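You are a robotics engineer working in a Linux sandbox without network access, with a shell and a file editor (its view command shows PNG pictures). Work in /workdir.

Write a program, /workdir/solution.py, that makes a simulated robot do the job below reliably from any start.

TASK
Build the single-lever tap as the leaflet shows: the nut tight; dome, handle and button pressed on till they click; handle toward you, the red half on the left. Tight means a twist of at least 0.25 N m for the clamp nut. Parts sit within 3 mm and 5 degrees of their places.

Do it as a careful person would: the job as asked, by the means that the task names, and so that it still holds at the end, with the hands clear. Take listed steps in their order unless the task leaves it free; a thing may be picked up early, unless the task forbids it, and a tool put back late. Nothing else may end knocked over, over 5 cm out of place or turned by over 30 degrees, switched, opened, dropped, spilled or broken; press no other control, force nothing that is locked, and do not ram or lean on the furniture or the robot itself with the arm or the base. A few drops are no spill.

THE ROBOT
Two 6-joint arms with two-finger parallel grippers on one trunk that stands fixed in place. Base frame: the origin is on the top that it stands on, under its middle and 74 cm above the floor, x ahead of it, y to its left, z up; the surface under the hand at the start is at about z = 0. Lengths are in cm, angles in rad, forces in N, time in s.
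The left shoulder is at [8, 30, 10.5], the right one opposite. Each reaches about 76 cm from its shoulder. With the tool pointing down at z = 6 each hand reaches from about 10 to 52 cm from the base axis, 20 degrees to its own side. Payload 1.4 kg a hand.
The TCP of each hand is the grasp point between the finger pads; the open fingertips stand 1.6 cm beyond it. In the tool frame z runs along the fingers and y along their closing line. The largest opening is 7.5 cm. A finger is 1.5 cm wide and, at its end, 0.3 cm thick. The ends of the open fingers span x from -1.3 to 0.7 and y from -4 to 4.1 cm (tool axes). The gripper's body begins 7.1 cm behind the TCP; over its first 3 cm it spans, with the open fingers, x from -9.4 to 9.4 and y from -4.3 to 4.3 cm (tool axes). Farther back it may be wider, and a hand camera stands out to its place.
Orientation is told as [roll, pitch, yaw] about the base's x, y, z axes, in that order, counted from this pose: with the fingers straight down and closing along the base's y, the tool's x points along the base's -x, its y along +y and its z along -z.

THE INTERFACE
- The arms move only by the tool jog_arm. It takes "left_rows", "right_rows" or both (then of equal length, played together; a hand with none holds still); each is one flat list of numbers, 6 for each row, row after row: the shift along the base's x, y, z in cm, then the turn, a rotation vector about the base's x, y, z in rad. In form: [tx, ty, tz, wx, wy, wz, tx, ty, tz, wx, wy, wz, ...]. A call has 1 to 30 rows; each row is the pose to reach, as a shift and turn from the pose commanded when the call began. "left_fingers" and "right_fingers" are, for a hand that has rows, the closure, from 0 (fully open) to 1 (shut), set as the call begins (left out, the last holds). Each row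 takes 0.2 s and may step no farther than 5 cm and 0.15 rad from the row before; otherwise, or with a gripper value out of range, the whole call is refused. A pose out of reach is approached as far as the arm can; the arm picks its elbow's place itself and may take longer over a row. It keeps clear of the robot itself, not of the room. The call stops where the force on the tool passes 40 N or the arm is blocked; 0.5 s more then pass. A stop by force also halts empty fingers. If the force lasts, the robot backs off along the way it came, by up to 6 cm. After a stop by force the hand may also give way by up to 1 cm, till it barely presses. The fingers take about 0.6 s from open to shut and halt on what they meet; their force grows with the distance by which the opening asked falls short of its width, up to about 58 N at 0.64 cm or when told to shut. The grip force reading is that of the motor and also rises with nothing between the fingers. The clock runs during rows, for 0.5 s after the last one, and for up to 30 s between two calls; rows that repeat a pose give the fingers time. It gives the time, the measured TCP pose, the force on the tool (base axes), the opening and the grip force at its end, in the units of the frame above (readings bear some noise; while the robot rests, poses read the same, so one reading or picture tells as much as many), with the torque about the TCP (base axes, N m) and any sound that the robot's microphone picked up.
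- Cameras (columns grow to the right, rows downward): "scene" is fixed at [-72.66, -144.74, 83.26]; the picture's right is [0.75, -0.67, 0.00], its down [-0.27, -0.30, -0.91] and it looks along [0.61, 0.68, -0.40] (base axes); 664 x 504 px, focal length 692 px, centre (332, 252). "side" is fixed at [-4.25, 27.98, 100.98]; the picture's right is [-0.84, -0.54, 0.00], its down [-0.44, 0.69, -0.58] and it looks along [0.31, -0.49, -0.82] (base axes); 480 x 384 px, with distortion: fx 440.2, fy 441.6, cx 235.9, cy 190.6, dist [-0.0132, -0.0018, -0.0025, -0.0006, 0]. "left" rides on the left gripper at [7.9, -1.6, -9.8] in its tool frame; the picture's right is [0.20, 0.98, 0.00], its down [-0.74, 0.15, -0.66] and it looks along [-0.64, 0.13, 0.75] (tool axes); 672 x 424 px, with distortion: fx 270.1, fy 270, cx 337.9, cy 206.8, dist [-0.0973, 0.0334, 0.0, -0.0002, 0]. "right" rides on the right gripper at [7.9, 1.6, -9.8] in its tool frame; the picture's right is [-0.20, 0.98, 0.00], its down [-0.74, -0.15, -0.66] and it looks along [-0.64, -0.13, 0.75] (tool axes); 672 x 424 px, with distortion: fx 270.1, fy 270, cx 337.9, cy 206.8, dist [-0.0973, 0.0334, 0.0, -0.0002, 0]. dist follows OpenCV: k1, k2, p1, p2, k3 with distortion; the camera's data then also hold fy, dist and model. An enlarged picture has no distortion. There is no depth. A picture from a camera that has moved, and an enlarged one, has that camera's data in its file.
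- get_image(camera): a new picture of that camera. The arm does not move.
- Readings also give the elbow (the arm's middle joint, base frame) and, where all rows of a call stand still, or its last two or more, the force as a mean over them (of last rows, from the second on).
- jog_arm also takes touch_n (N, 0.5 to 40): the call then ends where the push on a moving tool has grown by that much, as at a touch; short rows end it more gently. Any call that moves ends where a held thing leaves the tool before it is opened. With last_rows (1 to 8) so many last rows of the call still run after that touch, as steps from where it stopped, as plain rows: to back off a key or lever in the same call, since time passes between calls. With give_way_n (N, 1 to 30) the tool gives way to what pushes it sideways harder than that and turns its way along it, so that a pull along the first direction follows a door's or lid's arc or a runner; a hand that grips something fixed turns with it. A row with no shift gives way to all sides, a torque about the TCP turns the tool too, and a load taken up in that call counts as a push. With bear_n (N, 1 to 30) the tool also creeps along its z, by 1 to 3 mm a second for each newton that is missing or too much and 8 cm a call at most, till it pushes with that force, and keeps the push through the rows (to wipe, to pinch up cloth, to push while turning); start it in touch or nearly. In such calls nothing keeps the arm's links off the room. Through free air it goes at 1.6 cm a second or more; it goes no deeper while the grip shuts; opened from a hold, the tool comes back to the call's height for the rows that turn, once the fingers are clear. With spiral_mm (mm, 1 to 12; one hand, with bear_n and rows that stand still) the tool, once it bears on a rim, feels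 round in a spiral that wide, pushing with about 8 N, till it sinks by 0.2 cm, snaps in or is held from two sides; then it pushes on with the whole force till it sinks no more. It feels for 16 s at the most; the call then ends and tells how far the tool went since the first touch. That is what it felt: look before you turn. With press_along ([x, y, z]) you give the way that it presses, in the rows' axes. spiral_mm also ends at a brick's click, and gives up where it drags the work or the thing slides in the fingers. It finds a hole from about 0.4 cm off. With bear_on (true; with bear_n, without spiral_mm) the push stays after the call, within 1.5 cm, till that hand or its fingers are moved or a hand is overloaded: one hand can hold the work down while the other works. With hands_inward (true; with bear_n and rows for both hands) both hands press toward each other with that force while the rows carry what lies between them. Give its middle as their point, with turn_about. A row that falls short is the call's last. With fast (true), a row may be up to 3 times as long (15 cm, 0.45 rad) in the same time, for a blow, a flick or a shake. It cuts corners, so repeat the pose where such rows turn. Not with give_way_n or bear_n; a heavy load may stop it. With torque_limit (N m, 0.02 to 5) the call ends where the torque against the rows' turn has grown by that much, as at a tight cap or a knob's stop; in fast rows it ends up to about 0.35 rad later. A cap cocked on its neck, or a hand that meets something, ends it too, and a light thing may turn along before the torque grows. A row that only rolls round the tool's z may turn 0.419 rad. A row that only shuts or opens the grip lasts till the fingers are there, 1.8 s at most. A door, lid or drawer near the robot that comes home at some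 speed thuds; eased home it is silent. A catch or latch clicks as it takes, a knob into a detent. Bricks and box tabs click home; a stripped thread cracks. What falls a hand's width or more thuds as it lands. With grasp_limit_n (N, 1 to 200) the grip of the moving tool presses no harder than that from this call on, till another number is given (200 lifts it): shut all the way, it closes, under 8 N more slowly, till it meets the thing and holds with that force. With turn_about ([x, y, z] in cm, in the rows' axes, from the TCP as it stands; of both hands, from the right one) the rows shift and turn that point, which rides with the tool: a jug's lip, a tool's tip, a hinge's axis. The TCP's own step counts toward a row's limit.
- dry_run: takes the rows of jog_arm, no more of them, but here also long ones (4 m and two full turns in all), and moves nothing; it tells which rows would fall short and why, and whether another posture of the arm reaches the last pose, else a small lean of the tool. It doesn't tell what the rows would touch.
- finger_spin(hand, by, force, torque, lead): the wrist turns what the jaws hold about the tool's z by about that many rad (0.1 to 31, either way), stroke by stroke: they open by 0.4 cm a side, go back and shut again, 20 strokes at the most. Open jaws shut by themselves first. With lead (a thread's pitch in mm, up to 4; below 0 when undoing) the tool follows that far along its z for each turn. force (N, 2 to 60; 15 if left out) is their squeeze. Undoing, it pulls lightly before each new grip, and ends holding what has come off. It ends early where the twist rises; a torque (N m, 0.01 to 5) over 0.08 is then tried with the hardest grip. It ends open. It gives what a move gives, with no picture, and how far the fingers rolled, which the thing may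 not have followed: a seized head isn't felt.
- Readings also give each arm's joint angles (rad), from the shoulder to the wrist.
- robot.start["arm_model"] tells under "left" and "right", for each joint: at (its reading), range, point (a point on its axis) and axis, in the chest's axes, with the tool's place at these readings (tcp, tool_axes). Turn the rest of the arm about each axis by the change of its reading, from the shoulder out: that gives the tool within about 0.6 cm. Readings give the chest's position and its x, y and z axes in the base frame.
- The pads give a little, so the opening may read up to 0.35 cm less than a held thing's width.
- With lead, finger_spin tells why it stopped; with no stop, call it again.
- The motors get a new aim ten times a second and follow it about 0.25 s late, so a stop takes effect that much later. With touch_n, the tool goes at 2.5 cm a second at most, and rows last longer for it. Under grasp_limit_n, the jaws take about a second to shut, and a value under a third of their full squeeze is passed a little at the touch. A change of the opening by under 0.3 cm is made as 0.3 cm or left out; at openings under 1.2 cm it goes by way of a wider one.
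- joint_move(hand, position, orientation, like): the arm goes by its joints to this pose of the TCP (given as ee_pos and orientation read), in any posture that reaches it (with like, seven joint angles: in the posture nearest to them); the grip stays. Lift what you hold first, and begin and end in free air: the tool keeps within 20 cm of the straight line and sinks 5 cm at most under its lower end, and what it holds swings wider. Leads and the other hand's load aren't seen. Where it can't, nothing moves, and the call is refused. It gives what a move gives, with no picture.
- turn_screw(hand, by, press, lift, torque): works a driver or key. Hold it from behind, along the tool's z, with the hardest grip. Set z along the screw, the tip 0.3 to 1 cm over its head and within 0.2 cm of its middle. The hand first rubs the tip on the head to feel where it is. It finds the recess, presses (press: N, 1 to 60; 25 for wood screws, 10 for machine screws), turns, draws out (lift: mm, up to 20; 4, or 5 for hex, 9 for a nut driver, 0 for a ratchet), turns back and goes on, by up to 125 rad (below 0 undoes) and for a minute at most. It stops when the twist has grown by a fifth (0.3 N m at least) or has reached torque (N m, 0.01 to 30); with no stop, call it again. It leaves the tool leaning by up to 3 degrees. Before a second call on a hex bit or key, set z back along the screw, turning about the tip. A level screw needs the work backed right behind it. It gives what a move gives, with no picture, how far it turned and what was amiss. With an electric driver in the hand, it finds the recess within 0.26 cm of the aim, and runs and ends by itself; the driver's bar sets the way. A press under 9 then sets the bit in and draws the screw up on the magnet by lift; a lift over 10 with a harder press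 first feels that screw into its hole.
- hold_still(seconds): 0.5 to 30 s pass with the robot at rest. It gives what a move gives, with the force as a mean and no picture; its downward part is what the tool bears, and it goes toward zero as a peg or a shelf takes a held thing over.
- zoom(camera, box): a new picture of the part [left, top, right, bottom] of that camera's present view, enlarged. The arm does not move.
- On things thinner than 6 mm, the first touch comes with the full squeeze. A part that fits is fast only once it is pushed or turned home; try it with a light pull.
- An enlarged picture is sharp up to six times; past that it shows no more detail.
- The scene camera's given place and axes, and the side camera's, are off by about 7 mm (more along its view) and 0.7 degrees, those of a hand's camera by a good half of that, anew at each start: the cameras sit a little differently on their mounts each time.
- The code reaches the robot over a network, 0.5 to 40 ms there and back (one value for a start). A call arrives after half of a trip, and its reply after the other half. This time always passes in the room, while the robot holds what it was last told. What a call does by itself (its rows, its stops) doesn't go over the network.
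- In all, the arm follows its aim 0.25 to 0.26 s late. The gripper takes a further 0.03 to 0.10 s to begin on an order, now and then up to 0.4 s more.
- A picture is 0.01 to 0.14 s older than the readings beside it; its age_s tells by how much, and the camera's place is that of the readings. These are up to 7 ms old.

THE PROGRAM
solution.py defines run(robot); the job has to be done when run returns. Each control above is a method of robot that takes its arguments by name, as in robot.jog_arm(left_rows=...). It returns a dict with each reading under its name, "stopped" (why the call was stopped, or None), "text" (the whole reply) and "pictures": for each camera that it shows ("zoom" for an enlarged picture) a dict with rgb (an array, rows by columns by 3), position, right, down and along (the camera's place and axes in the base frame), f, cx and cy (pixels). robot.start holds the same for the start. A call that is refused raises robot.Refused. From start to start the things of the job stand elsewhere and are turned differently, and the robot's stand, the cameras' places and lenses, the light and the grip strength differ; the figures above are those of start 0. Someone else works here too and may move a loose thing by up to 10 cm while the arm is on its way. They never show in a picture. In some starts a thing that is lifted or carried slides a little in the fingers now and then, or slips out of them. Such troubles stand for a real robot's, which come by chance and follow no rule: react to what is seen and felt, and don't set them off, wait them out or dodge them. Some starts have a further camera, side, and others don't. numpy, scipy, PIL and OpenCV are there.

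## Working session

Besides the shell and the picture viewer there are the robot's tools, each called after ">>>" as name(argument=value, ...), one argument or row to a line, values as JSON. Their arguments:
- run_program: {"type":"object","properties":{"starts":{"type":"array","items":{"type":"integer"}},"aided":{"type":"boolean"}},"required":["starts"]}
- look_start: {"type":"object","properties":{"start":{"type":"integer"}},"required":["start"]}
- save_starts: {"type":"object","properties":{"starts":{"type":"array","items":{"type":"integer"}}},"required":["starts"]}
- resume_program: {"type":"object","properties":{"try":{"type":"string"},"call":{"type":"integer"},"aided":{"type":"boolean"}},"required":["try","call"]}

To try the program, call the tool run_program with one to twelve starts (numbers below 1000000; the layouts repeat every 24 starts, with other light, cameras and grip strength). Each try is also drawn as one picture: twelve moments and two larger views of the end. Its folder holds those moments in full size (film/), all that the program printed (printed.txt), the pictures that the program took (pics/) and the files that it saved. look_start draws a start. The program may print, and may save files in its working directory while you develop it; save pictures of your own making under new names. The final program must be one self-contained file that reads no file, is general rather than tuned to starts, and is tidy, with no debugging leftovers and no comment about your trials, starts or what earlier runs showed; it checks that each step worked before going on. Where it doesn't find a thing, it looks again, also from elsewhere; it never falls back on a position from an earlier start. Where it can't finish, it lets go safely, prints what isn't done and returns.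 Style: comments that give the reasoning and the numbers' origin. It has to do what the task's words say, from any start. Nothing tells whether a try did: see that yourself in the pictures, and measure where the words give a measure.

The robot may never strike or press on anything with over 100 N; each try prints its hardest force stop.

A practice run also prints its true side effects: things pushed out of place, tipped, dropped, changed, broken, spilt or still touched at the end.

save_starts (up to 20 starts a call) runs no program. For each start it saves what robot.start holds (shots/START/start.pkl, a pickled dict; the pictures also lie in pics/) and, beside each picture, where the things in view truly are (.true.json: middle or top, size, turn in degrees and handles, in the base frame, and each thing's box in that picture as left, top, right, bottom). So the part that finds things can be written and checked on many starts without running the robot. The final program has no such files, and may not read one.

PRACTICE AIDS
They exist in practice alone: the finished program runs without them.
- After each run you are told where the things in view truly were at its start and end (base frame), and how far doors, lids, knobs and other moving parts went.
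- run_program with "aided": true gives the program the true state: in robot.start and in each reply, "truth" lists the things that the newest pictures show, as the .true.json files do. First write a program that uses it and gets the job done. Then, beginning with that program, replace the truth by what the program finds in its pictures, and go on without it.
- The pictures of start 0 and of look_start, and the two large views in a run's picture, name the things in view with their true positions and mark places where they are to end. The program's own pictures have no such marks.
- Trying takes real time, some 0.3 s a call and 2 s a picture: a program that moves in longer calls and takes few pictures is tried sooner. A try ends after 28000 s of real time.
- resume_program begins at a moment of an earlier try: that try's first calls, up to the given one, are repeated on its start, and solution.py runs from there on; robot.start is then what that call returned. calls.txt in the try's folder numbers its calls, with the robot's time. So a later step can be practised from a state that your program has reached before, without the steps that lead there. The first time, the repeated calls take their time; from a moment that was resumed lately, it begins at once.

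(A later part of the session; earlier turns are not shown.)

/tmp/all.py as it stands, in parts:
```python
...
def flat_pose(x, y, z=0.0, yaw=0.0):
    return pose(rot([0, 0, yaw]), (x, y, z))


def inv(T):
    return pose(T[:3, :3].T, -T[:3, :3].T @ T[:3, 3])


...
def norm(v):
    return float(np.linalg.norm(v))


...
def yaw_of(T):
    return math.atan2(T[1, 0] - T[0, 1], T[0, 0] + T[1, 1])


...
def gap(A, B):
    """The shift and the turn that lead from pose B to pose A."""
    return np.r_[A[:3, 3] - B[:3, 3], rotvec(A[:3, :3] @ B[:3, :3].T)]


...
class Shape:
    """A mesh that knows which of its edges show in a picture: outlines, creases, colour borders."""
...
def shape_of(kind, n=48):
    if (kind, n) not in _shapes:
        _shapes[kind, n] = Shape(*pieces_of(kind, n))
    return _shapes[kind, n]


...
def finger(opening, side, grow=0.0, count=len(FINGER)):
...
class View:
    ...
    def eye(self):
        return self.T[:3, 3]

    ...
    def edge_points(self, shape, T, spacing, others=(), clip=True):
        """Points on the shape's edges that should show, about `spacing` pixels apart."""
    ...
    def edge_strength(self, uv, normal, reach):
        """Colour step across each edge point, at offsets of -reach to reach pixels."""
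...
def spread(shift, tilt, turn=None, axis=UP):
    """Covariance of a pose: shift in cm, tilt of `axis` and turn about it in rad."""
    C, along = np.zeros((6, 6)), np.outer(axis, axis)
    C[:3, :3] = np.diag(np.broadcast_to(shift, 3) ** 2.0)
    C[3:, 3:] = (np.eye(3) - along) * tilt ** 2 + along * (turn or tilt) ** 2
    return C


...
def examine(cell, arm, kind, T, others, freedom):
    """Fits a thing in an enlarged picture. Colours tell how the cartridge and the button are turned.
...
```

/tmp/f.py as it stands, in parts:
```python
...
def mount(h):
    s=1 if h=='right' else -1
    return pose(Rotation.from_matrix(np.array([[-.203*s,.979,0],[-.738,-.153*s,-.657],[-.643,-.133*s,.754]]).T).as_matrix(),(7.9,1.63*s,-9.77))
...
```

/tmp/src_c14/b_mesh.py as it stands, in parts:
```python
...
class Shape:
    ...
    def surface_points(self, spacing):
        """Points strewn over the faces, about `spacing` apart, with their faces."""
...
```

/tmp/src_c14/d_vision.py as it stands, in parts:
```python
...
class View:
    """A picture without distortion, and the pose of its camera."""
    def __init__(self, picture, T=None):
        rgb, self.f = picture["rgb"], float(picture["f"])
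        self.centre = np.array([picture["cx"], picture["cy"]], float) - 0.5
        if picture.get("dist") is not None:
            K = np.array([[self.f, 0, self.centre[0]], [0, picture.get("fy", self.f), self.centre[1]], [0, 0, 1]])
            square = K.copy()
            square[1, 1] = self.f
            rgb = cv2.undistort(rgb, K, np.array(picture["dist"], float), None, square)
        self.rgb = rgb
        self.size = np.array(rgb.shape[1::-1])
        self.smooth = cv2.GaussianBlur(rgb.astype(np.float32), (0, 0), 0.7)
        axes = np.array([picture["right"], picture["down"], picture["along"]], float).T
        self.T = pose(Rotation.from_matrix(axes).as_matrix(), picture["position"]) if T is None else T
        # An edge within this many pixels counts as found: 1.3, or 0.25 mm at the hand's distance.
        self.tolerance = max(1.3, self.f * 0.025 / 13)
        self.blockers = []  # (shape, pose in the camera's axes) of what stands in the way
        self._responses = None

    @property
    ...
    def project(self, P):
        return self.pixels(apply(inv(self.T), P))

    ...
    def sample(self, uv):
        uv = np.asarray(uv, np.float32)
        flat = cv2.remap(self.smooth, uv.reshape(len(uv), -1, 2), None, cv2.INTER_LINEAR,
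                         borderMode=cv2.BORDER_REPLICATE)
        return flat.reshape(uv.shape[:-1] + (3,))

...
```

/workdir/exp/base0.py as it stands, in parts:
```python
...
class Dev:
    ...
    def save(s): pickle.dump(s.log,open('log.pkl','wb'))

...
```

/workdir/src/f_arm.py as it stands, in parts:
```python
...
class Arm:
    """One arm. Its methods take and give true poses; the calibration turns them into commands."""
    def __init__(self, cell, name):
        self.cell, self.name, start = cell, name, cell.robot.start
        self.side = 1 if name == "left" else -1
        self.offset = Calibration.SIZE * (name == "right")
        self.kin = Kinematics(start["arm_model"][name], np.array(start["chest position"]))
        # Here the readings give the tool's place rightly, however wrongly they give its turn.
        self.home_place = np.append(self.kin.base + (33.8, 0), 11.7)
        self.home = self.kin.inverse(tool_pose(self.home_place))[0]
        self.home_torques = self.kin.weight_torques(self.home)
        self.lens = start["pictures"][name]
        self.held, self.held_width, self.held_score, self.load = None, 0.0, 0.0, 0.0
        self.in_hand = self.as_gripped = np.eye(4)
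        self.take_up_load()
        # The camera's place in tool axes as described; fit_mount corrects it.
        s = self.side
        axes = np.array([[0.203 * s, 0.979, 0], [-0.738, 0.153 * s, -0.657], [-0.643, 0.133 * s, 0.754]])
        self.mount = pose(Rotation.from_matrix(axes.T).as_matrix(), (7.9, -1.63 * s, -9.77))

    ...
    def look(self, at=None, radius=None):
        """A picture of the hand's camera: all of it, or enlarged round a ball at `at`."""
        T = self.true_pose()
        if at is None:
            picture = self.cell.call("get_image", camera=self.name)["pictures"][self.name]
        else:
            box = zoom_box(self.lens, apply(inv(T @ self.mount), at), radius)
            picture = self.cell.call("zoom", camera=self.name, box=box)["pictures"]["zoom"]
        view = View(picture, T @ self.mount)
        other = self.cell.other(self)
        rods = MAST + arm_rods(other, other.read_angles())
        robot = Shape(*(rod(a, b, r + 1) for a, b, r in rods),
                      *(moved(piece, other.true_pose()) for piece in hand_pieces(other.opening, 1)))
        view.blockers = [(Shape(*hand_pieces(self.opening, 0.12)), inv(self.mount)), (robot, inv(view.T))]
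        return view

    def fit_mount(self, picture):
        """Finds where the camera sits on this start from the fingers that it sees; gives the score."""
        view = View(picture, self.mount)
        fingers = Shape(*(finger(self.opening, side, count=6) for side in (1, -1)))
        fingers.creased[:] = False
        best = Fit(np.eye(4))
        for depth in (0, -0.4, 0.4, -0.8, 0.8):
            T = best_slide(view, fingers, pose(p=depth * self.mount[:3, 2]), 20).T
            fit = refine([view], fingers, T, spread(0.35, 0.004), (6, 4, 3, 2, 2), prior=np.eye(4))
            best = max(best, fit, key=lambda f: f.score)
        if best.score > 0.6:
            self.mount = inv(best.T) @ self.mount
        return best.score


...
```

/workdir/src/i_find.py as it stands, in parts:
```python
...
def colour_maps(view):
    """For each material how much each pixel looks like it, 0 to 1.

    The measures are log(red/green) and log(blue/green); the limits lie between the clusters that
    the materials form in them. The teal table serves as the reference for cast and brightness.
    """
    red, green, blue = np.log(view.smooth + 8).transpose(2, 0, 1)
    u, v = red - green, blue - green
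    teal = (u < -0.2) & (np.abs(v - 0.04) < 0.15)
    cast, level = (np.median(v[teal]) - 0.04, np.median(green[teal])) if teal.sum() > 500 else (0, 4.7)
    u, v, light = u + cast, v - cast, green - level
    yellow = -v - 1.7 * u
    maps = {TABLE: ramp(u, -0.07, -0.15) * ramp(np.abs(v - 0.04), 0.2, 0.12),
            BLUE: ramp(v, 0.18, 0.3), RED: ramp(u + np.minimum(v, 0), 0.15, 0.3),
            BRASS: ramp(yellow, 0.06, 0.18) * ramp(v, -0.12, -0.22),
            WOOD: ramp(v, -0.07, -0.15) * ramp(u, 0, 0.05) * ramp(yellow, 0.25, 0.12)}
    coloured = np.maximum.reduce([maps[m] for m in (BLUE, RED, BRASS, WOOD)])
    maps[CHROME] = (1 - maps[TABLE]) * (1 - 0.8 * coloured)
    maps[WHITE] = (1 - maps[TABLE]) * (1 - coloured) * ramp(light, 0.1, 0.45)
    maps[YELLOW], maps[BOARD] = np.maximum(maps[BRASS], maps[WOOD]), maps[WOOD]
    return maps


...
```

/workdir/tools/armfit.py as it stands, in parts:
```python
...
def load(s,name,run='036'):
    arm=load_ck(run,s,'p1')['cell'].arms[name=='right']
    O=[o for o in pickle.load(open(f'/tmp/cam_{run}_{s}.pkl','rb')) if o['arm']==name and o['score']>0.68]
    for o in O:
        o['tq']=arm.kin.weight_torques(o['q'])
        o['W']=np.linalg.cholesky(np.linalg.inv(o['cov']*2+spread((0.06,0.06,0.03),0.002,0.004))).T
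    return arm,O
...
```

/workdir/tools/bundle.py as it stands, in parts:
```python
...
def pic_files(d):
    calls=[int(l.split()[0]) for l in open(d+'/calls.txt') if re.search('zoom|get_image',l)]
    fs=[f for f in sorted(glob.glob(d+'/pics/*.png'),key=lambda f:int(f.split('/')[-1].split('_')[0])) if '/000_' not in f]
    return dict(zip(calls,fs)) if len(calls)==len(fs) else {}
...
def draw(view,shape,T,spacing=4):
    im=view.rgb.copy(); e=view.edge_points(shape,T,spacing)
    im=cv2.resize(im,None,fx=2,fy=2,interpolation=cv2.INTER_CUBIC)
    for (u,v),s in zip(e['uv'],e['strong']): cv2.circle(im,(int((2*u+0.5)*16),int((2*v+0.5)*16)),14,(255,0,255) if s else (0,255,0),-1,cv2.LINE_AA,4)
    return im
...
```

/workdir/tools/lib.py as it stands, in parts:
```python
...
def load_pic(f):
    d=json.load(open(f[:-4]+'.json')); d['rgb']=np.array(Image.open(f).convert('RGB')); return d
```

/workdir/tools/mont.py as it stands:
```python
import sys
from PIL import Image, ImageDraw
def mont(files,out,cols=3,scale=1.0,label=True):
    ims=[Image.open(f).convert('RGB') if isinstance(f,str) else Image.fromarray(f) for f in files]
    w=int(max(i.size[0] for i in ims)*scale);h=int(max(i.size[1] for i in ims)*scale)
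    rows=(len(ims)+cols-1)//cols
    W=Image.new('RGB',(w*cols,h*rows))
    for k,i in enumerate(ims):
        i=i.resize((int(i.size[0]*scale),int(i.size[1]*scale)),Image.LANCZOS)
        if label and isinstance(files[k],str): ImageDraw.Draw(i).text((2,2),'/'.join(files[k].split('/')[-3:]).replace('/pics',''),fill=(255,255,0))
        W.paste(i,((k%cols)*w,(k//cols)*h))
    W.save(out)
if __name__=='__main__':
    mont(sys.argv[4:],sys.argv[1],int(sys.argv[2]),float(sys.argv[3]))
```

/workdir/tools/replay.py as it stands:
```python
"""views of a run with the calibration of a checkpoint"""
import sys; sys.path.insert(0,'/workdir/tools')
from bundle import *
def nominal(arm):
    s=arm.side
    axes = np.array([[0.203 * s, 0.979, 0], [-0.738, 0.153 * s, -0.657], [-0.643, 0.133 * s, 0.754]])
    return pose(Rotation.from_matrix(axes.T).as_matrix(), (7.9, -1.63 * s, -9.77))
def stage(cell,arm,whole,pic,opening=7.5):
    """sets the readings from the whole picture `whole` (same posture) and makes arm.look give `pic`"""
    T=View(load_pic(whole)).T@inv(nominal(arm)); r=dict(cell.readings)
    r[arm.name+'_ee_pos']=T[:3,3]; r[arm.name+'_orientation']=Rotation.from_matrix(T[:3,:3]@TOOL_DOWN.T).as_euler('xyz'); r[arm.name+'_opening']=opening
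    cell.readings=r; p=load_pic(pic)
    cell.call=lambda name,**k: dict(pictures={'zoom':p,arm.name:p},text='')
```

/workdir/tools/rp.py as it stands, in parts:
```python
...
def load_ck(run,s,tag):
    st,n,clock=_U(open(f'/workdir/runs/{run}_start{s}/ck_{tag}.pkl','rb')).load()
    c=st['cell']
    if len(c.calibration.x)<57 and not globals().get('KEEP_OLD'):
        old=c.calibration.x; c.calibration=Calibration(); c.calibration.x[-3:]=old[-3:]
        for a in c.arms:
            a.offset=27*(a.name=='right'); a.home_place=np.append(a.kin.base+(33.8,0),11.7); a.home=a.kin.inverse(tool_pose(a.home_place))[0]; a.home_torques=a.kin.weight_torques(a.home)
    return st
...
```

```bash
cd /workdir; rm -rf /tmp/src_c15; cp -r src /tmp/src_c15; python - <<'E'
import sys; sys.path.insert(0,'tools'); from ed import *
sub('src/d_vision.py',"""        self.blockers = []  # (shape, pose in the camera's axes) of what stands in the way
""","""        self.blockers = []  # (shape, pose in the camera's axes) of what stands in the way
        self.gains = np.ones(3, np.float32)  # for red, green and blue, to take out the camera's cast
""")
sub('src/f_arm.py',"""        self.lens = start["pictures"][name]
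""","""        self.lens, self.gains = start["pictures"][name], np.ones(3, np.float32)
""")
sub('src/f_arm.py',"""        view = View(picture, T @ self.mount)
        other""","""        view = View(picture, T @ self.mount)
        view.gains = self.gains
        other""")
sub('src/f_arm.py','''        """Finds where the camera sits on this start from the fingers that it sees; gives the score."""''',
'''        """Finds the camera's place and its colour cast from the fingers that it sees; gives the fit's score."""''')
sub('src/f_arm.py',"""        if best.score > 0.6:
            self.mount = inv(best.T) @ self.mount
""","""        # The fingers are grey, with 1 % less red and 2 % less blue than green.
        grey = np.median(view.sample(view.project(fingers.surface_points(0.4)[0])), axis=0)
        self.gains = np.float32((0.99, 1, 0.98)) * grey[1] / grey
        if best.score > 0.6:
            self.mount = inv(best.T) @ self.mount
""")
sub('src/i_find.py',"""    the materials form in them. The teal table serves as the reference for cast and brightness.
    \"\"\"
    red, green, blue = np.log(view.smooth + 8).transpose(2, 0, 1)
""","""    the materials form in them. The teal table serves as the reference for the light's tint and strength.
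    \"\"\"
    # A highlight that fills all three channels has to stay white.
    red, green, blue = np.log(np.minimum(view.smooth * view.gains, 255 * view.gains.min()) + 8).transpose(2, 0, 1)
""")
E
cat tools/sv.py | head -30; grep -n "def surface_points" -A14 src/b_mesh.py
```

```text
import sys; sys.path.insert(0,'/workdir/tools')
from lib import *
def load_survey(s):
    f=sorted(glob.glob(f'/workdir/runs/*_start{s}/survey.pkl'))[-1]
    return pickle.load(open(f,'rb'))
if __name__=='__main__':
    s=int(sys.argv[1]); st,log=load_survey(s)
    ims=[p['rgb'][::-1,::-1] for c,t,p,r in log if t==sys.argv[2]]
    print([(c,t) for c,t,p,r in log])
    H,W=ims[0].shape[:2]; cols=3
    while len(ims)%cols: ims.append(ims[0]*0)
    M=np.vstack([np.hstack(ims[i:i+cols]) for i in range(0,len(ims),cols)])
    Image.fromarray(M).save('/tmp/m.png')
src=open('/workdir/exp/dev.py').read()
exec(src[src.index('KINDS='):src.index('def show_truth')])
class FakeRobot:
    def __init__(s,start): s.start=start
def survey_views(s,tags='AB',cal=True):
    """yields (cell, arm, tag, view) with the cell's readings set to those of the picture"""
    st,log=load_survey(s); cell=Cell(FakeRobot(st))
    for a in cell.arms: a.fit_mount(st['pictures'][a.name])
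    for c,t,p,r in log:
        if t not in tags: continue
        cell.readings=r; arm=cell.arms[c=='right']; T=arm.true_pose(); cell.calibration.fade(arm,1.)
        cell.robot.get_image=lambda camera,p=p: dict(pictures={camera:p},text='')
        yield cell,arm,t,arm.look()
114:    def surface_points(self, spacing):
115-        """Points strewn over the faces, about `spacing` apart, with their faces."""
116-        total = np.cumsum(self.areas * (self.material != HIDDEN))
117-        count = max(int(total[-1] / spacing ** 2), 8)
118-        face = np.searchsorted(total, (np.arange(count) + 0.5) * total[-1] / count)
119-        # Steps by the plastic number fill a square evenly without any randomness.
120-        s, t = ((0.5 + np.outer([0.7548777, 0.5698403], np.arange(count))) % 1)[..., None]
121-        a, b, c, d = self.vertices[self.quads[face]].transpose(1, 0, 2)
122-        return (a * (1 - s) + b * s) * (1 - t) + (d * (1 - s) + c * s) * t, face
```

```bash
cd /workdir; cat tools/lib.py | head -30; cat > /tmp/cast3.py <<'E'
import sys; sys.path.insert(0,'/workdir/tools')
from replay import *
import pickle
class A:
    opening=7.5
out=pickle.load(open('/tmp/cast.pk','rb')); R=[]
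for s,c,u0,v0,g0,d in out:
    a=A(); a.side=1 if c=='left' else -1; a.mount=m0=nominal(a); pic=load_pic(f'{d}/pics/000_{c}.png')
    sc=Arm.fit_mount(a,pic); v=View(pic,a.mount); v.gains=a.gains
    r,g,b=np.log(v.smooth*a.gains+8).transpose(2,0,1); u,w=r-g,b-g
    teal=(u<-0.2)&(np.abs(w-.04)<.15)
    raw=pic['rgb'].astype(np.float32); hp=raw-cv2.GaussianBlur(raw,(0,0),1.5)
    tl=cv2.erode(teal.astype(np.uint8),np.ones((15,15)))>0
    noise=1.48*np.median(np.abs(hp[...,1][tl])) if tl.sum()>100 else 0
    # sharpness: peak step over the total step at the fingers' outline
    fingers=Shape(*(finger(7.5,sd,count=6) for sd in (1,-1))); fingers.creased[:]=False
    e=v.edge_points(fingers,np.eye(4),3); off,st=v.edge_strength(e['uv'],e['normal'],5)
    tot=np.linalg.norm(v.sample(e['uv']+5*e['normal'])-v.sample(e['uv']-5*e['normal']),axis=1); k=tot>40
    width=np.median(tot[k]/st[k].max(1)) if k.sum()>10 else 0
    R.append((s,c=='right',sc,np.median(u[teal]),np.median(w[teal]),noise,width,np.median(g[teal]),(raw.max(2)>=254).mean(),*gap(a.mount,m0)))
R=np.array(R); np.set_printoptions(precision=3,suppress=True,linewidth=170); np.save('/tmp/R.npy',R)
for k,nm in zip(range(2,15),'score tu tv noise width level sat dx dy dz rx ry rz'.split()): print(nm,np.percentile(R[:,k],[0,2,10,50,90,98,100]),R[:,k].std().round(3))
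for k,sg in ((2,1),(5,-1),(6,-1),(7,1),(7,-1),(8,-1)): print(k,[(int(r[0]),'lr'[int(r[1])],round(r[k],2)) for r in R[np.argsort(sg*R[:,k])[:6]].tolist() and R[np.argsort(sg*R[:,k])[:6]].tolist()])
E
python /tmp/cast3.py 2>&1 | tail -40
```

```text
import glob,json,pickle,sys,os,time
for _p in sorted(glob.glob('/workdir/src/*.py')):
    exec(compile(open(_p).read(),_p,'exec'))
sys.path.insert(0,'/workdir/tools')
from mont import mont
from PIL import Image
np.set_printoptions(precision=3,suppress=True,linewidth=170)
def load_start(s): return pickle.load(open(f'/workdir/shots/{s}/start.pkl','rb'))
def load_truth(s):
    T={}
    for f in glob.glob(f'/workdir/shots/{s}/pics/*.true.json'):
        for t in json.load(open(f))['things']: T[(t['name'],tuple(t['centre']))]=t
    return list(T.values())
def load_pic(f):
    d=json.load(open(f[:-4]+'.json')); d['rgb']=np.array(Image.open(f).convert('RGB')); return d
score [0.693 0.849 0.909 0.958 0.985 0.992 1.   ] 0.038
tu [-0.351 -0.327 -0.304 -0.281 -0.253 -0.237 -0.212] 0.022
tv [-0.041 -0.019 -0.005  0.011  0.032  0.04   0.057] 0.015
noise [0.623 0.635 0.711 1.144 1.975 2.219 2.313] 0.463
width [2.512 2.575 2.665 3.01  3.509 3.66  3.756] 0.304
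level [4.097 4.303 4.43  4.677 4.889 4.986 5.114] 0.177
sat [0.    0.    0.    0.001 0.04  0.101 0.24 ] 0.03
dx [-0.773 -0.684 -0.408  0.028  0.563  0.81   1.071] 0.376
dy [-0.742 -0.517 -0.355 -0.021  0.368  0.523  0.652] 0.272
dz [-0.872 -0.728 -0.431  0.027  0.469  0.659  1.11 ] 0.354
rx [-0.003 -0.002 -0.002 -0.     0.001  0.002  0.003] 0.001
ry [-0.001 -0.001 -0.001 -0.     0.     0.001  0.001] 0.0
rz [-0.002 -0.001 -0.001  0.     0.001  0.001  0.002] 0.001
2 [(56, 'l', 0.69), (1027, 'l', 0.78), (52, 'l', 0.8), (64, 'l', 0.82), (25, 'l', 0.84), (58, 'r', 0.86)]
5 [(1026, 'l', 2.31), (48, 'l', 2.27), (1027, 'l', 2.27), (1006, 'l', 2.24), (1039, 'l', 2.23), (33, 'l', 2.21)]
6 [(37, 'r', 3.76), (55, 'l', 3.71), (4, 'r', 3.69), (1003, 'r', 3.67), (1011, 'r', 3.66), (55, 'r', 3.66)]
7 [(79, 'l', 4.1), (56, 'l', 4.19), (1027, 'l', 4.24), (1015, 'l', 4.26), (33, 'r', 4.3), (55, 'l', 4.31)]
7 [(48, 'r', 5.11), (31, 'r', 5.09), (19, 'r', 5.0), (67, 'r', 4.99), (1029, 'r', 4.99), (42, 'l', 4.98)]
8 [(42, 'l', 0.24), (7, 'l', 0.18), (31, 'r', 0.14), (4, 'r', 0.11), (23, 'l', 0.1), (103, 'r', 0.1)]
```

```bash
cd /workdir; python - <<'E'
import sys; sys.path.insert(0,'tools'); from ed import *
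sub('src/f_arm.py',"The fingers are grey, with 1 % less red and 2 % less blue than green.","The fingers are grey; to a camera without a cast they show 2 % more green than red or blue.")
sub('src/f_arm.py',"(0.99, 1, 0.98)","(0.98, 1, 0.98)")
E
cat > /tmp/c64.py <<'E'
import sys; sys.path.insert(0,'/workdir/tools')
from replay import *
d='runs/038_start64'; pf=pic_files(d)
cell=load_ck('038',64,'p5')['cell']
for a in cell.arms:
    m=a.mount.copy(); a.mount=nominal(a); cell.readings[a.name+'_opening']=7.5; a.fit_mount(load_pic(f'{d}/pics/000_{a.name}.png')); a.mount=m; print(a.gains)
arm=cell.arms[1]; th=[t for t in cell.things if t.kind=='cartridge'][0]; ims=[]
for c in (221,224,227,230,233,236,239,242,244,247):
    stage(cell,arm,pf[c],pf[c],5.3)
    # zoom pictures carry the camera's place but other axes: take the tool pose from the log instead
    p=load_pic(pf[c]); v=View(p); 
    T=flat_pose(55.3,-33.9,0,0.3)
    f=examine(cell,arm,'cartridge',T,[],spread((1,1,.03),.004,.15))
    print(c,round(f.score,2),f.rival,f.T[:3,3],round(math.degrees(yaw_of(f.T))))
    ims.append(cv2.resize(draw(f.view,shape_of('cartridge'),f.T),None,fx=.3,fy=.3,interpolation=cv2.INTER_AREA))
cv2.imwrite('/tmp/m.png',np.vstack([np.hstack(ims[i:i+5]) for i in (0,5)])[...,::-1])
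E
python /tmp/c64.py; for s in 76 67 63; do echo == $s; grep -n "SETBACK\|UNDER\|=====" runs/038_start$s/out.txt | cut -c1-150; done
```

```text
[1.059 1.    0.949]
[0.716 1.    1.24 ]
221 0.89 True [ 55.207 -34.095  -0.046] 9
224 0.87 False [ 55.246 -33.905  -0.095] 21
227 0.86 True [ 55.276 -34.006  -0.044] 22
230 0.87 False [ 55.243 -34.024  -0.056] 21
233 0.87 True [ 55.273 -34.027  -0.048] 22
236 0.86 False [ 55.3   -33.81   -0.049] 21
239 0.86 True [ 55.302 -33.816  -0.01 ] 21
242 0.78 True [ 55.242 -33.854  -0.079] 14
244 0.88 False [ 55.236 -34.005  -0.09 ] 22
247 0.85 False [ 55.262 -33.955  -0.042] 17
== 76
41:[31 26s] ===== advance base ring
42:[31 26s] UNDER SPOUT base ring
137:[93 155s] ===== advance glide ring
208:[127 217s] ===== advance spout
273:[166 291s] ===== advance glide ring
339:[196 347s] ===== advance cartridge
432:[250 454s] ===== advance nut
593:[398 694s] ===== advance dome
663:[434 760s] ===== straighten spout
672:[436 763s] ===== advance handle
684:[442 774s] SETBACK the handle isn't where it was
756:[491 865s] ===== advance button
814:[519 917s] ===== straighten spout
== 67
42:[30 22s] ===== advance base ring
98:[62 83s] ===== advance glide ring
159:[92 141s] ===== advance spout
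215:[125 202s] ===== advance glide ring
284:[156 257s] ===== advance cartridge
344:[187 311s] ===== advance nut
525:[347 582s] ===== advance dome
620:[404 714s] ===== straighten spout
629:[406 717s] ===== advance handle
649:[424 756s] SETBACK the handle isn't where it was
665:[438 790s] SETBACK the handle isn't where it was
760:[498 933s] ===== advance button
819:[528 996s] ===== straighten spout
== 63
44:[29 17s] ===== advance base ring
57:[37 32s] SETBACK the base ring isn't where it was
118:[73 99s] ===== advance glide ring
193:[110 174s] ===== advance spout
321:[202 388s] ===== advance glide ring
381:[228 433s] ===== advance cartridge
447:[262 493s] ===== advance nut
607:[413 735s] ===== advance dome
681:[451 801s] ===== straighten spout
690:[453 804s] ===== advance handle
704:[460 835s] SETBACK stopped in row 6 (right hand): the held thing left the tool; the commanded pose is now the measured one
807:[521 966s] ===== advance button
885:[561 1039s] ===== straighten spout
```

View /tmp/m.png

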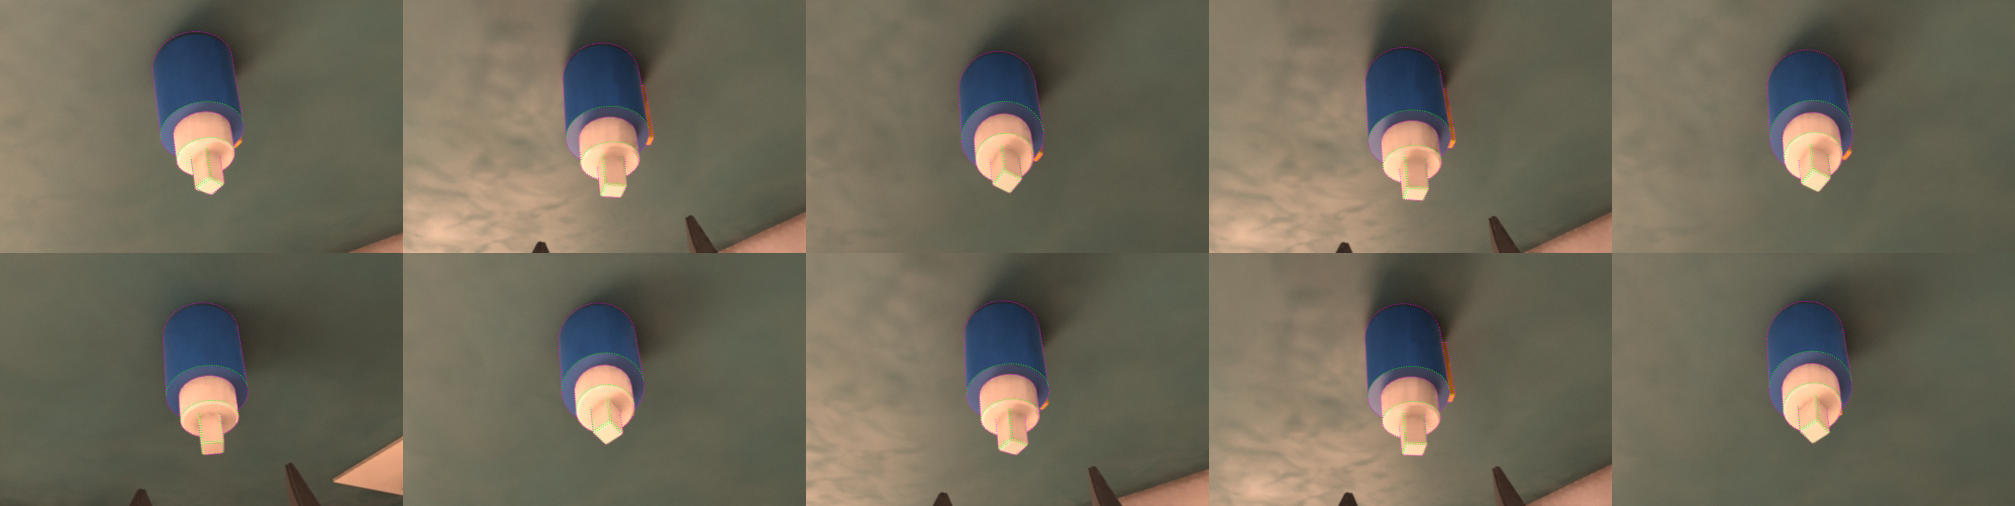

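```bash
cd /workdir; sed -n 672,700p runs/038_start76/out.txt | cut -c1-200; echo; sed -n 629,690p runs/038_start67/out.txt | cut -c1-200; echo; sed -n 44,70p runs/038_start63/out.txt | cut -c1-200
```

```text
[436 763s] ===== advance handle
[436 763s] plan handle left cost 1.6 final lean 0.36 open 6.3 at [44.56 12.28] target [ 0.   0.  12.7  0. ]
[436 763s] plan handle left cost 1.6 final lean 0.36 open 6.3 at [44.56 12.28] target [ 0.   0.  12.7  0. ]
[437 769s] view handle left [38.41  8.79 16.87] lean 0.35
[438 769s] SCAN left [0.62 0.38 1.18 1.37 1.87 1.  ] missing [] o162
[439 769s]    fit handle score 0.73 n 183 surprise 0 [-0.15 -0.15 -0.01  0.01  0.02  0.58] LOCATE o163
[439 769s] located handle off 0.21 [44.3  12.33 -0.  ]
[439 769s]    TRUE tap handle [42.1, 10.0, 1.7] yaw -43.0 tilt 0 [0.0, 3.4]
[439 769s] plan handle left cost 1.6 final lean 0.36 open 6.3 at [44.3  12.33] target [ 0.   0.  12.7  0. ]
[439 769s] GRIP handle left cost 1.6 final lean 0.36 open 6.3 at [44.3  12.33] target [ 0.   0.  12.7  0. ]
[441 774s]   steady [ 0.01 -0.06 -0.09  0.36  0.02 -0.17]
[442 774s]    fit handle score 0.30 n 134 surprise 36 [ 4.46  1.86  0.06 -0.01 -0.03  5.05] LOCATE o164
[442 774s] SETBACK the handle isn't where it was
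[442 774s] SURVEY ['handle']
[444 776s] SCAN right [ 0.6  -0.29  1.89  1.49  1.57 -0.  ] missing ['handle'] o165
[446 782s] SCAN left [-0.   -0.43  1.77  1.47  1.57  0.  ] missing ['handle'] o166
[448 786s] SCAN left [ 0.58 -0.44  1.77  1.47  1.56 -0.01] missing ['handle'] o167
[450 790s]    offers handle ['0.36/0.76 off 48', '0.37/0.70 off 49']
[451 790s]    fit handle score 0.38 n 192 surprise 10 [-0.26 -4.76  0.08 -0.08  0.03  2.07] col 0.54 share 0.90 EX q 0.08 range 50 off 50.9 yaw 48 o168
[452 790s]    fit handle score 0.30 n 219 surprise 5 [-1.09 -3.15  0.04 -0.02  0.02  0.86] col 0.52 share 0.90 EX q 0.23 range 51 off 52.3 yaw 22 o169
[452 790s] SCAN left [ 0.89 -0.29  1.88  1.49  1.57 -0.01] missing ['handle'] o170
[454 795s] SCAN left [-0.31 -0.43  1.78  1.47  1.57 -0.  ] missing ['handle'] o171
[456 798s] SCAN left [-0.6  -0.28  1.87  1.49  1.57  0.  ] missing ['handle'] o172
[458 803s]    offers handle ['0.91/0.85 off 8', '0.83/0.74 off 6']
[459 803s]    fit handle score 0.89 n 176 surprise 1 [-0.27 -0.28  0.15  0.08 -0.28 -0.44] col 0.84 share 1.00 EX q 0.89 range 64 off 7.4 yaw 17 o173
[460 803s]    fit handle score 0.72 n 165 surprise 1 [ 0.38  0.25 -0.21 -0.31  0.23  3.32] col 0.75 share 1.00 EX q 0.69 range 62 off 6.4 yaw -178 o174
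[460 803s] SCAN right [ 1.5  -0.28  1.88  1.49  1.57  0.  ] missing [] o175
[460 803s] plan handle left cost 4.0 final lean 0.36 open 6.3 at [50.68 15.81] target [ 0.   0.  12.7  0. ]
[460 803s] plan handle left cost 4.0 final lean 0.36 open 6.3 at [50.68 15.81] target [ 0.   0.  12.7  0. ]

[406 717s] ===== advance handle
[406 717s] SURVEY ['handle']
[408 720s] SCAN left [ 0.6  -0.43  1.79  1.46  1.58  0.01] missing ['handle'] o149
[410 724s]    offers handle ['0.57/0.60 off 1', '0.44/0.70 off 7']
[411 724s]    fit handle score 0.80 n 118 surprise 0 [ 0.03 -0.13  0.    0.01 -0.    0.57] col 0.59 share 0.57 EX q 0.53 range 41 off 0.5 yaw -36 o150
[412 724s]    fit handle score 0.40 n 145 surprise 0 [-0.02 -0.05  0.   -0.    0.    0.67] col 0.69 share 0.78 EX q 0.38 range 38 off 7.0 yaw -157 o151
[412 724s] SCAN left [ 0.   -0.29  1.89  1.48  1.58  0.01] missing ['handle'] o152
[414 730s]    offers handle ['0.78/0.77 off 1', '0.72/0.83 off 1']
[415 730s]    fit handle score 0.69 n 117 surprise 0 [-0.11 -0.39 -0.02 -0.02  0.03  0.2 ] col 0.78 share 0.78 EX q 0.68 range 57 off 1.6 yaw -21 o153
[416 730s]    fit handle score 0.53 n 116 surprise 0 [ 0.25 -0.03  0.    0.01 -0.01  0.25] col 0.81 share 0.79 EX q 0.53 range 57 off 1.2 yaw -23 o154
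[416 730s] SCAN right [ 0.61 -0.44  1.78  1.46  1.57 -0.  ] missing ['handle'] o155
[418 734s]    offers handle ['0.93/0.83 off 1', '0.68/0.85 off 1']
[419 734s]    fit handle score 0.73 n 109 surprise 0 [ 0.04 -0.24 -0.02 -0.07  0.01  0.27] col 0.77 share 0.78 EX q 0.71 range 58 off 1.4 yaw -24 o156
[420 734s]    fit handle score 0.44 n 104 surprise 0 [-0.02 -0.01  0.01  0.03 -0.04 -2.2 ] col 0.85 share 0.76 EX q 0.44 range 58 off 1.1 yaw -29 o157
[420 734s] SCAN right [ 1.19 -0.44  1.78  1.46  1.56 -0.01] missing [] o158
[420 734s] plan handle left cost 35.0 VIA lean 2.95 open 6.3 at [43.89 12.13] target 
[420 734s] plan handle left cost 35.0 VIA lean 2.95 open 6.3 at [43.89 12.13] target 
[422 756s] view handle left [41.11 21.12 18.9 ] lean 0.34
[423 756s] SCAN left [ 0.2   0.3   1.23  1.39  1.3  -0.73] missing [] o159
[424 756s]    fit handle score 0.29 n 186 surprise 4 [ 0.34  1.53 -0.    0.03  0.    0.68] LOCATE o160
[424 756s] SETBACK the handle isn't where it was
[424 756s] SURVEY ['handle']
[426 760s] SCAN left [ 0.61 -0.43  1.78  1.46  1.58  0.01] missing ['handle'] o161
[428 764s]    offers handle ['0.56/0.58 off 1', '0.47/0.63 off 1']
[429 764s]    fit handle score 0.81 n 117 surprise 0 [-0.03 -0.07 -0.   -0.    0.   -0.14] col 0.59 share 0.57 EX q 0.53 range 41 off 0.5 yaw -37 o162
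[430 764s]    fit handle score 0.85 n 119 surprise 0 [-0.02 -0.14 -0.   -0.04  0.02  1.09] col 0.64 share 0.55 EX q 0.56 range 41 off 0.9 yaw -34 o163
[430 764s] SCAN left [ 0.01 -0.3   1.89  1.48  1.58  0.01] missing ['handle'] o164
[432 770s]    offers handle ['0.85/0.79 off 1', '0.80/0.82 off 1']
[433 770s]    fit handle score 0.71 n 116 surprise 0 [-0.06 -0.35 -0.01 -0.06  0.02 -0.29] col 0.78 share 0.78 EX q 0.70 range 57 off 1.5 yaw -22 o165
[434 770s]    fit handle score 0.53 n 117 surprise 0 [ 0.31  0.02  0.    0.01 -0.01 -0.51] col 0.77 share 0.80 EX q 0.52 range 57 off 1.2 yaw -23 o166
[434 770s] SCAN right [ 0.59 -0.44  1.78  1.46  1.57 -0.01] missing [] o167
[434 770s] plan handle left cost 39.3 VIA lean 3.14 open 6.3 at [43.87 12.05] target 
[434 770s] plan handle left cost 39.2 VIA lean 3.14 open 6.3 at [43.87 12.05] target 
[436 790s] view handle left [40.88 21.08 18.96] lean 0.34
[437 790s] SCAN left [ 0.2   0.29  1.23  1.39  1.3  -0.73] missing [] o168
[438 790s]    fit handle score 0.33 n 185 surprise 4 [ 0.37  1.59 -0.    0.03  0.01  1.66] LOCATE o169
[438 790s] SETBACK the handle isn't where it was
[438 790s] SURVEY ['handle']
[440 794s] SCAN left [ 0.6  -0.44  1.78  1.46  1.57 -0.  ] missing ['handle'] o170
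[442 798s]    offers handle ['0.52/0.64 off 4', '0.55/0.58 off 1']
[443 798s]    fit handle score 0.29 n 145 surprise 0 [-0.14  0.18 -0.    0.    0.   -3.51] col 0.63 share 0.80 EX q 0.25 range 39 off 4.3 yaw -62 o171
[444 798s]    fit handle score 0.79 n 117 surprise 0 [-0.13 -0.59  0.   -0.   -0.    1.2 ] col 0.58 share 0.57 EX q 0.51 range 41 off 0.5 yaw -37 o172
[444 798s] SCAN left [ 0.   -0.29  1.88  1.49  1.58  0.01] missing ['handle'] o173
[446 804s]    offers handle ['0.83/0.77 off 1', '0.82/0.73 off 0']
[447 804s]    fit handle score 0.66 n 116 surprise 0 [-0.09 -0.2  -0.   -0.02 -0.01 -0.18] col 0.77 share 0.78 EX q 0.65 range 57 off 1.5 yaw -21 o174
[448 804s]    fit handle score 0.96 n 129 surprise 0 [ 0.   -0.02 -0.02  0.    0.05  0.64] col 0.72 share 0.71 EX q 0.86 range 60 off 0.2 yaw 1 o175
[448 804s] SCAN right [ 0.61 -0.44  1.78  1.46  1.57  0.  ] missing [] o176
[448 804s] plan handle left cost 8.2 VIA lean 0.05 open 3.5 at [44.97 13.36] target 
[448 804s] plan handle left cost 8.5 VIA lean 0.05 open 3.5 at [44.97 13.36] target 
[450 826s] view handle left [40.57 22.47 19.5 ] lean 0.34
[451 826s] SCAN left [ 0.17  0.27  1.24  1.41  1.3  -0.73] missing [] o177
[452 826s]    fit handle score 0.74 n 168 surprise 0 [-0.09  0.11 -0.02  0.07  0.03  0.08] LOCATE o178
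[452 826s] located handle off 0.15 [44.87 13.46 -0.01]
[452 826s]    TRUE tap handle [44.9, 16.4, 1.7] yaw 177.0 tilt 0 [0.0, 3.4]
[452 826s] plan handle left cost 8.6 VIA lean 0.05 open 3.5 at [44.87 13.46] target 
[452 826s] GRIP handle left cost 8.6 VIA lean 0.05 open 3.5 at [44.87 13.46] target 
[454 837s]   steady [ 0.08 -0.02  0.01  0.35  0.16  0.07]
[455 837s]    fit handle score 0.76 n 213 surprise 3 [ 0.04 -0.16 -0.14  0.04  0.01 -0.44] LOCATE o179
[455 837s] located handle off 0.19 [44.92 13.28 -0.02]
[455 837s]    TRUE tap handle [44.9, 16.4, 1.7] yaw 177.0 tilt 0 [0.0, 3.4]
[456 840s]   steady [ 0.04 -0.08 -0.08 -0.03  0.04  0.1 ]
[457 844s]   steady [ 0.07 -0.06  0.03  0.1   0.14  0.21]

[29 17s] ===== advance base ring
[29 17s] plan base ring right cost 1.1 final lean 0.36 open 7.5 at [29.83 -2.15] target [ 0.   -0.    1.8   2.62]
[31 25s] view base ring right [26.08 -6.48 15.25] lean 0.34
[32 25s]    offers spout ['0.46/0.71 off 3']
[33 25s]    fit spout score 0.44 n 133 surprise 1 [-0.29 -0.51 -0.09  2.6  -0.3   0.43] col 0.72 share 0.65 EX q 0.39 range 45 off 2.9 yaw 75 o26
[33 25s] SCAN right [ 0.92 -0.02  1.71  1.02  1.61  0.03] missing ['spout'] o27
[34 25s]    fit base ring score 0.84 n 834 surprise 1 [-0.02 -0.03  0.05  0.15 -0.1   0.23] LOCATE o28
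[34 25s] located base ring off 0.04 [29.78 -2.05  0.01]
[34 25s]    TRUE base ring [29.9, -1.9, 0.6] yaw 94.0 tilt 0 [0.0, 1.1]
[34 25s] plan base ring right cost 1.1 final lean 0.36 open 7.5 at [29.78 -2.05] target [ 0.   -0.    1.8   2.62]
[34 25s] GRIP base ring right cost 1.1 final lean 0.36 open 7.5 at [29.78 -2.05] target [ 0.   -0.    1.8   2.62]
[36 32s]   steady [-0.01 -0.01 -0.01  0.06 -0.02 -0.01]
[37 32s]    fit base ring score 0.06 n 674 surprise 3 [ 1.47  0.25  0.03  0.01 -0.03 -0.19] LOCATE o29
[37 32s] SETBACK the base ring isn't where it was
[37 32s] SURVEY ['base ring']
[39 35s] SCAN right [0.92 0.09 1.4  1.48 1.59 0.03] missing ['base ring', 'spout'] o30
[41 39s]    offers base ring ['0.94/0.85 off 8']
[42 39s]    fit base ring score 0.85 n 666 surprise 1 [ 0.14  0.05  0.09  0.18 -0.11 -0.02] col 0.69 share 1.00 EX q 0.78 range 45 off 8.3 yaw -4 o31
[42 39s] SCAN right [ 0.6  -0.28  1.88  1.49  1.57 -0.  ] missing ['spout'] o32
[42 39s] plan base ring left cost 1.6 final lean 0.60 open 7.5 at [36.56  3.1 ] target [-0.    0.    1.8   3.14]
[44 50s] view base ring left [32.32 10.65 13.48] lean 0.59
[45 50s]    offers spout ['0.48/0.73 off 23']
[46 50s]    fit spout score 0.47 n 121 surprise 3 [-0.78 -1.46 -0.58 -3.5   1.9  -0.41] col 0.74 share 0.89 EX q 0.48 range 39 off 23.4 yaw -80 o33
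[46 50s] SCAN left [ 0.56 -0.17  1.99  0.74  1.29 -0.37] missing ['spout'] o34
[47 50s]    fit base ring score 0.89 n 695 surprise 2 [-0.03  0.03 -0.09 -0.48  0.96  1.83] LOCATE o35
[47 50s] located base ring off 0.10 [36.65  3.05  0.  ]
[47 50s]    TRUE base ring [36.5, 3.1, 0.6] yaw 97.0 tilt 0 [0.0, 1.1]
```

```bash
cd /workdir; cat src/m_steps.py src/z_run.py; python tools/ov.py 038 3 0.9 67:156 67:158 67:159 67:160 67:175 67:178
```

```text
# ------------------------------------------------------------------ the steps
def recover(cell):
    """Empties the hands after a setback, and notes where the part has got to."""
    for arm in cell.arms:
        if arm.held is None:
            continue
        thing, T = arm.held, arm.held_pose
        on_tap, lost = inv(cell.tap) @ T, arm.opening < max(arm.held_width - 0.8, 0.25)
        # No loose part lies within the tap's board.
        over_tap = norm(on_tap[:2, 3]) < 5
        if lost:
            arm.load = 0.0
            arm.take_up_load()
        if over_tap and on_tap[2, 3] < PARTS[thing.kind].entry - 0.3:
            arm.line(arm.true_pose())
            let_go(cell, arm, flat_pose(0, 0, on_tap[2, 3], yaw_of(on_tap)))
        elif lost:
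            arm.held, thing.quality, thing.blur, thing.tumbled = None, 0.0, 5.0, True
            thing.T = flat_pose(T[0, 3], T[1, 3], 0, yaw_of(T)) @ SET_DOWN[thing.kind][0]
            if over_tap:
                cell.stack[thing] = flat_pose(0, 0, PARTS[thing.kind].entry, yaw_of(on_tap))
            arm.line(shifted(arm.true_pose(), 2 * UP))
        else:
            if over_tap:
                arm.line(shifted(arm.true_pose(), max(stack_top(cell) + 1.5 - T[2, 3], 0) * UP))
            look_in_hand(cell, arm)
            put_down(cell, arm)


def look_at_tap(cell, step, guesses=()):
    """Measures a part on the tap with the hand that is nearer, from up to three places."""
    place = cell.tap[:2, 3]
    arm = min(cell.arms, key=lambda a: norm(a.true_pose()[:2, 3] - place) + norm(a.kin.base - place))
    for attempt in range(3):
        if (go_to_view(cell, arm, step.thing, arm.read_angles(), 2.0 * attempt + step.whim)
                and inspect(cell, arm, step.thing, guesses)):
            return True
    return False


def sits_home(cell, step):
    """Looks whether a part is down and level. The task allows 3 mm and 5 degrees."""
    thing = step.thing
    yaw = yaw_of(cell.stack[thing])
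    guesses = [shifted(step.home(yaw), rise * UP) for rise in np.arange(0, step.part.entry - step.seat + 0.5, 0.7)]
    if not look_at_tap(cell, step, guesses) and not thing.sure:
        # It fell over the tap, but not onto it.
        del cell.stack[thing]
        return False
    T = cell.stack[thing]
    if T[2, 3] > step.seat + 0.27 or tilt_of(inv(step.home(yaw_of(T))) @ T) > 0.08:
        return False
    cell.stack[thing], thing.quality = step.home(yaw_of(T)), 1.0
    return True


def swivel(cell, step, yaw):
    plan = take(cell, lambda: plan_on_tap(cell, step, step.home(yaw), swivel=True), step.whim)
    Fitting(cell, step, plan).swivel()


def straighten(cell, spout):
    """Looks whether the spout points to the front, and swivels it there if not.

    The task allows 5 degrees. The aim is 2, which leaves room for the picture's errors, or 4 after many tries.
    """
    if not look_at_tap(cell, spout):
        raise Setback("the spout doesn't show on the tap")
    yaw = yaw_of(cell.stack[spout.thing])
    cell.stack[spout.thing] = spout.home(yaw)
    straight = abs(yaw) < math.radians(min(2 + spout.whim, 4))
    if not straight:
        swivel(cell, spout, 0.0)
        spout.whim += 0.25
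    return straight


def loose_parts(cell, step):
    return [thing for thing in cell.things if thing.kind == step.kind and thing not in cell.stack]


def best_plan(cell, step):
    """The cheapest way onto the tap for any part of the step's kind; looks for one if none is known."""
    things = loose_parts(cell, step)
    if not any(thing.found for thing in things):
        survey(cell, [min(things, key=lambda thing: thing.T is None)], 12)
    plans = [plan_fitting(cell, thing, step) for thing in things if thing.found]
    if not plans:
        # A close look may have been wrong as well, so the next search is free to come back to its place.
        for thing in things:
            thing.refuted.clear()
        raise Setback(f"the {step.kind} isn't to be found")
    return min(plans, key=lambda plan: plan.cost)


def uncover(cell, step, spout):
    """Lays the loose spout elsewhere if it lies over a part, or may hide one that two searches haven't found."""
    covered = [under_spout(cell, thing) for thing in loose_parts(cell, step) if thing.found]
    if all(covered) and (covered or step.whim >= 1):
        arm = take(cell, lambda: best_plan(cell, spout), step.whim).arm
        lift(cell, arm)
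        put_down(cell, arm)


def make_room(cell, step, spout):
    """Swivels the fitted spout aside where it makes a part hard to get at."""
    plan, now, gains = best_plan(cell, step), cell.stack[spout.thing], {}
    for yaw in (0.0, -0.45, 0.45, -0.9, 0.9):
        if plan.cost > 4.5 and plan_on_tap(cell, spout, spout.home(yaw), swivel=True).cost < math.inf:
            cell.stack[spout.thing] = spout.home(yaw)
            gains[yaw] = min(plan.cost, 50) - plan_fitting(cell, plan.thing, step).cost - abs(yaw)
            cell.stack[spout.thing] = now
    if max(gains.values(), default=0) > 1.5:
        swivel(cell, spout, max(gains, key=gains.get))


def advance(cell, step):
    """Brings a step one move nearer to its end; tells whether it is done."""
    # The button should be in line with both the tap and the handle, so it takes half of the handle's error.
    yaw = yaw_of(cell.stack[cell.step_for("handle").thing]) / 2 if step.kind == "button" else 0.0
    if step.thing in cell.stack:
        if sits_home(cell, step) and step.secured:
            return True
        if step.thing in cell.stack:
            target = step.home(yaw if step.part.keyed else yaw_of(cell.stack[step.thing]))
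            plan = take(cell, lambda: plan_on_tap(cell, step, target, swivel=False), step.whim)
            fitting = Fitting(cell, step, plan)
            if fitting.height > step.halt + 0.25:
                fitting.slide_on(fitting.height)
            fitting.finish()
        return False
    spout = cell.step_for("spout")
    if spout.thing in cell.stack:
        make_room(cell, step, spout)
    elif step is not spout:
        uncover(cell, step, spout)
    plan = take(cell, lambda: best_plan(cell, step), step.whim)
    step.thing = plan.thing
    lift(cell, plan.arm)
    if plan.target is None:
        put_down(cell, plan.arm)
        step.whim += 0.2
    else:
        plan.target = flat_pose(0, 0, 0, yaw) @ plan.target
        fitting = Fitting(cell, step, plan)
        fitting.approach()
        fitting.slide_on(step.part.entry)
        fitting.finish()
    return False


def persist(cell, step, action):
    """Repeats an action till it reports success, and mends what goes wrong on the way."""
    step.whim = 0.0
    for _ in range(16):
        try:
            recover(cell)
            if action(cell, step):
                return True
        except Setback as setback:
            print(f"{step.kind}: {setback}")
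            step.whim += 0.5
            if step.whim > 4:
                break
    return False
def build(cell):
    """Does the job; gives what isn't done."""
    wake_up(cell)
    survey(cell, cell.things, 12)
    if not cell.tap_found or not cell.leaflet.sure:
        return ["the tap's body or the leaflet, which tells its front, wasn't found; nothing is built"]
    cell.disturbed = True
    spout = cell.step_for("spout")
    for number, step in enumerate(cell.steps):
        if step.kind == "handle":
            # Later the lever is in the way of a hand that swivels the spout.
            persist(cell, spout, straighten)
        if not persist(cell, step, advance):
            return [f"the {later.kind} isn't fitted" for later in cell.steps[number:]]
    persist(cell, spout, straighten)
    # What has clicked is fast, and isn't forced round.
    return [f"the {step.kind} sits askew" for step in cell.steps
            if step.part.keyed and abs(yaw_of(cell.stack[step.thing])) > math.radians(5)]


def withdraw(cell):
    """Puts down whatever is still held, and takes both hands away from the work."""
    for _ in range(3):
        try:
            recover(cell)
            for arm in cell.arms:
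                park(arm)
            return
        except Setback as setback:
            print(f"withdrawing: {setback}")


def run(robot):
    cell = Cell(robot)
    try:
        undone = build(cell)
    except Setback as setback:
        undone = [f"the work couldn't begin: {setback}"]
    withdraw(cell)
    print("Not done: " + "; ".join(undone) + "." if undone else "The tap is built.")
```

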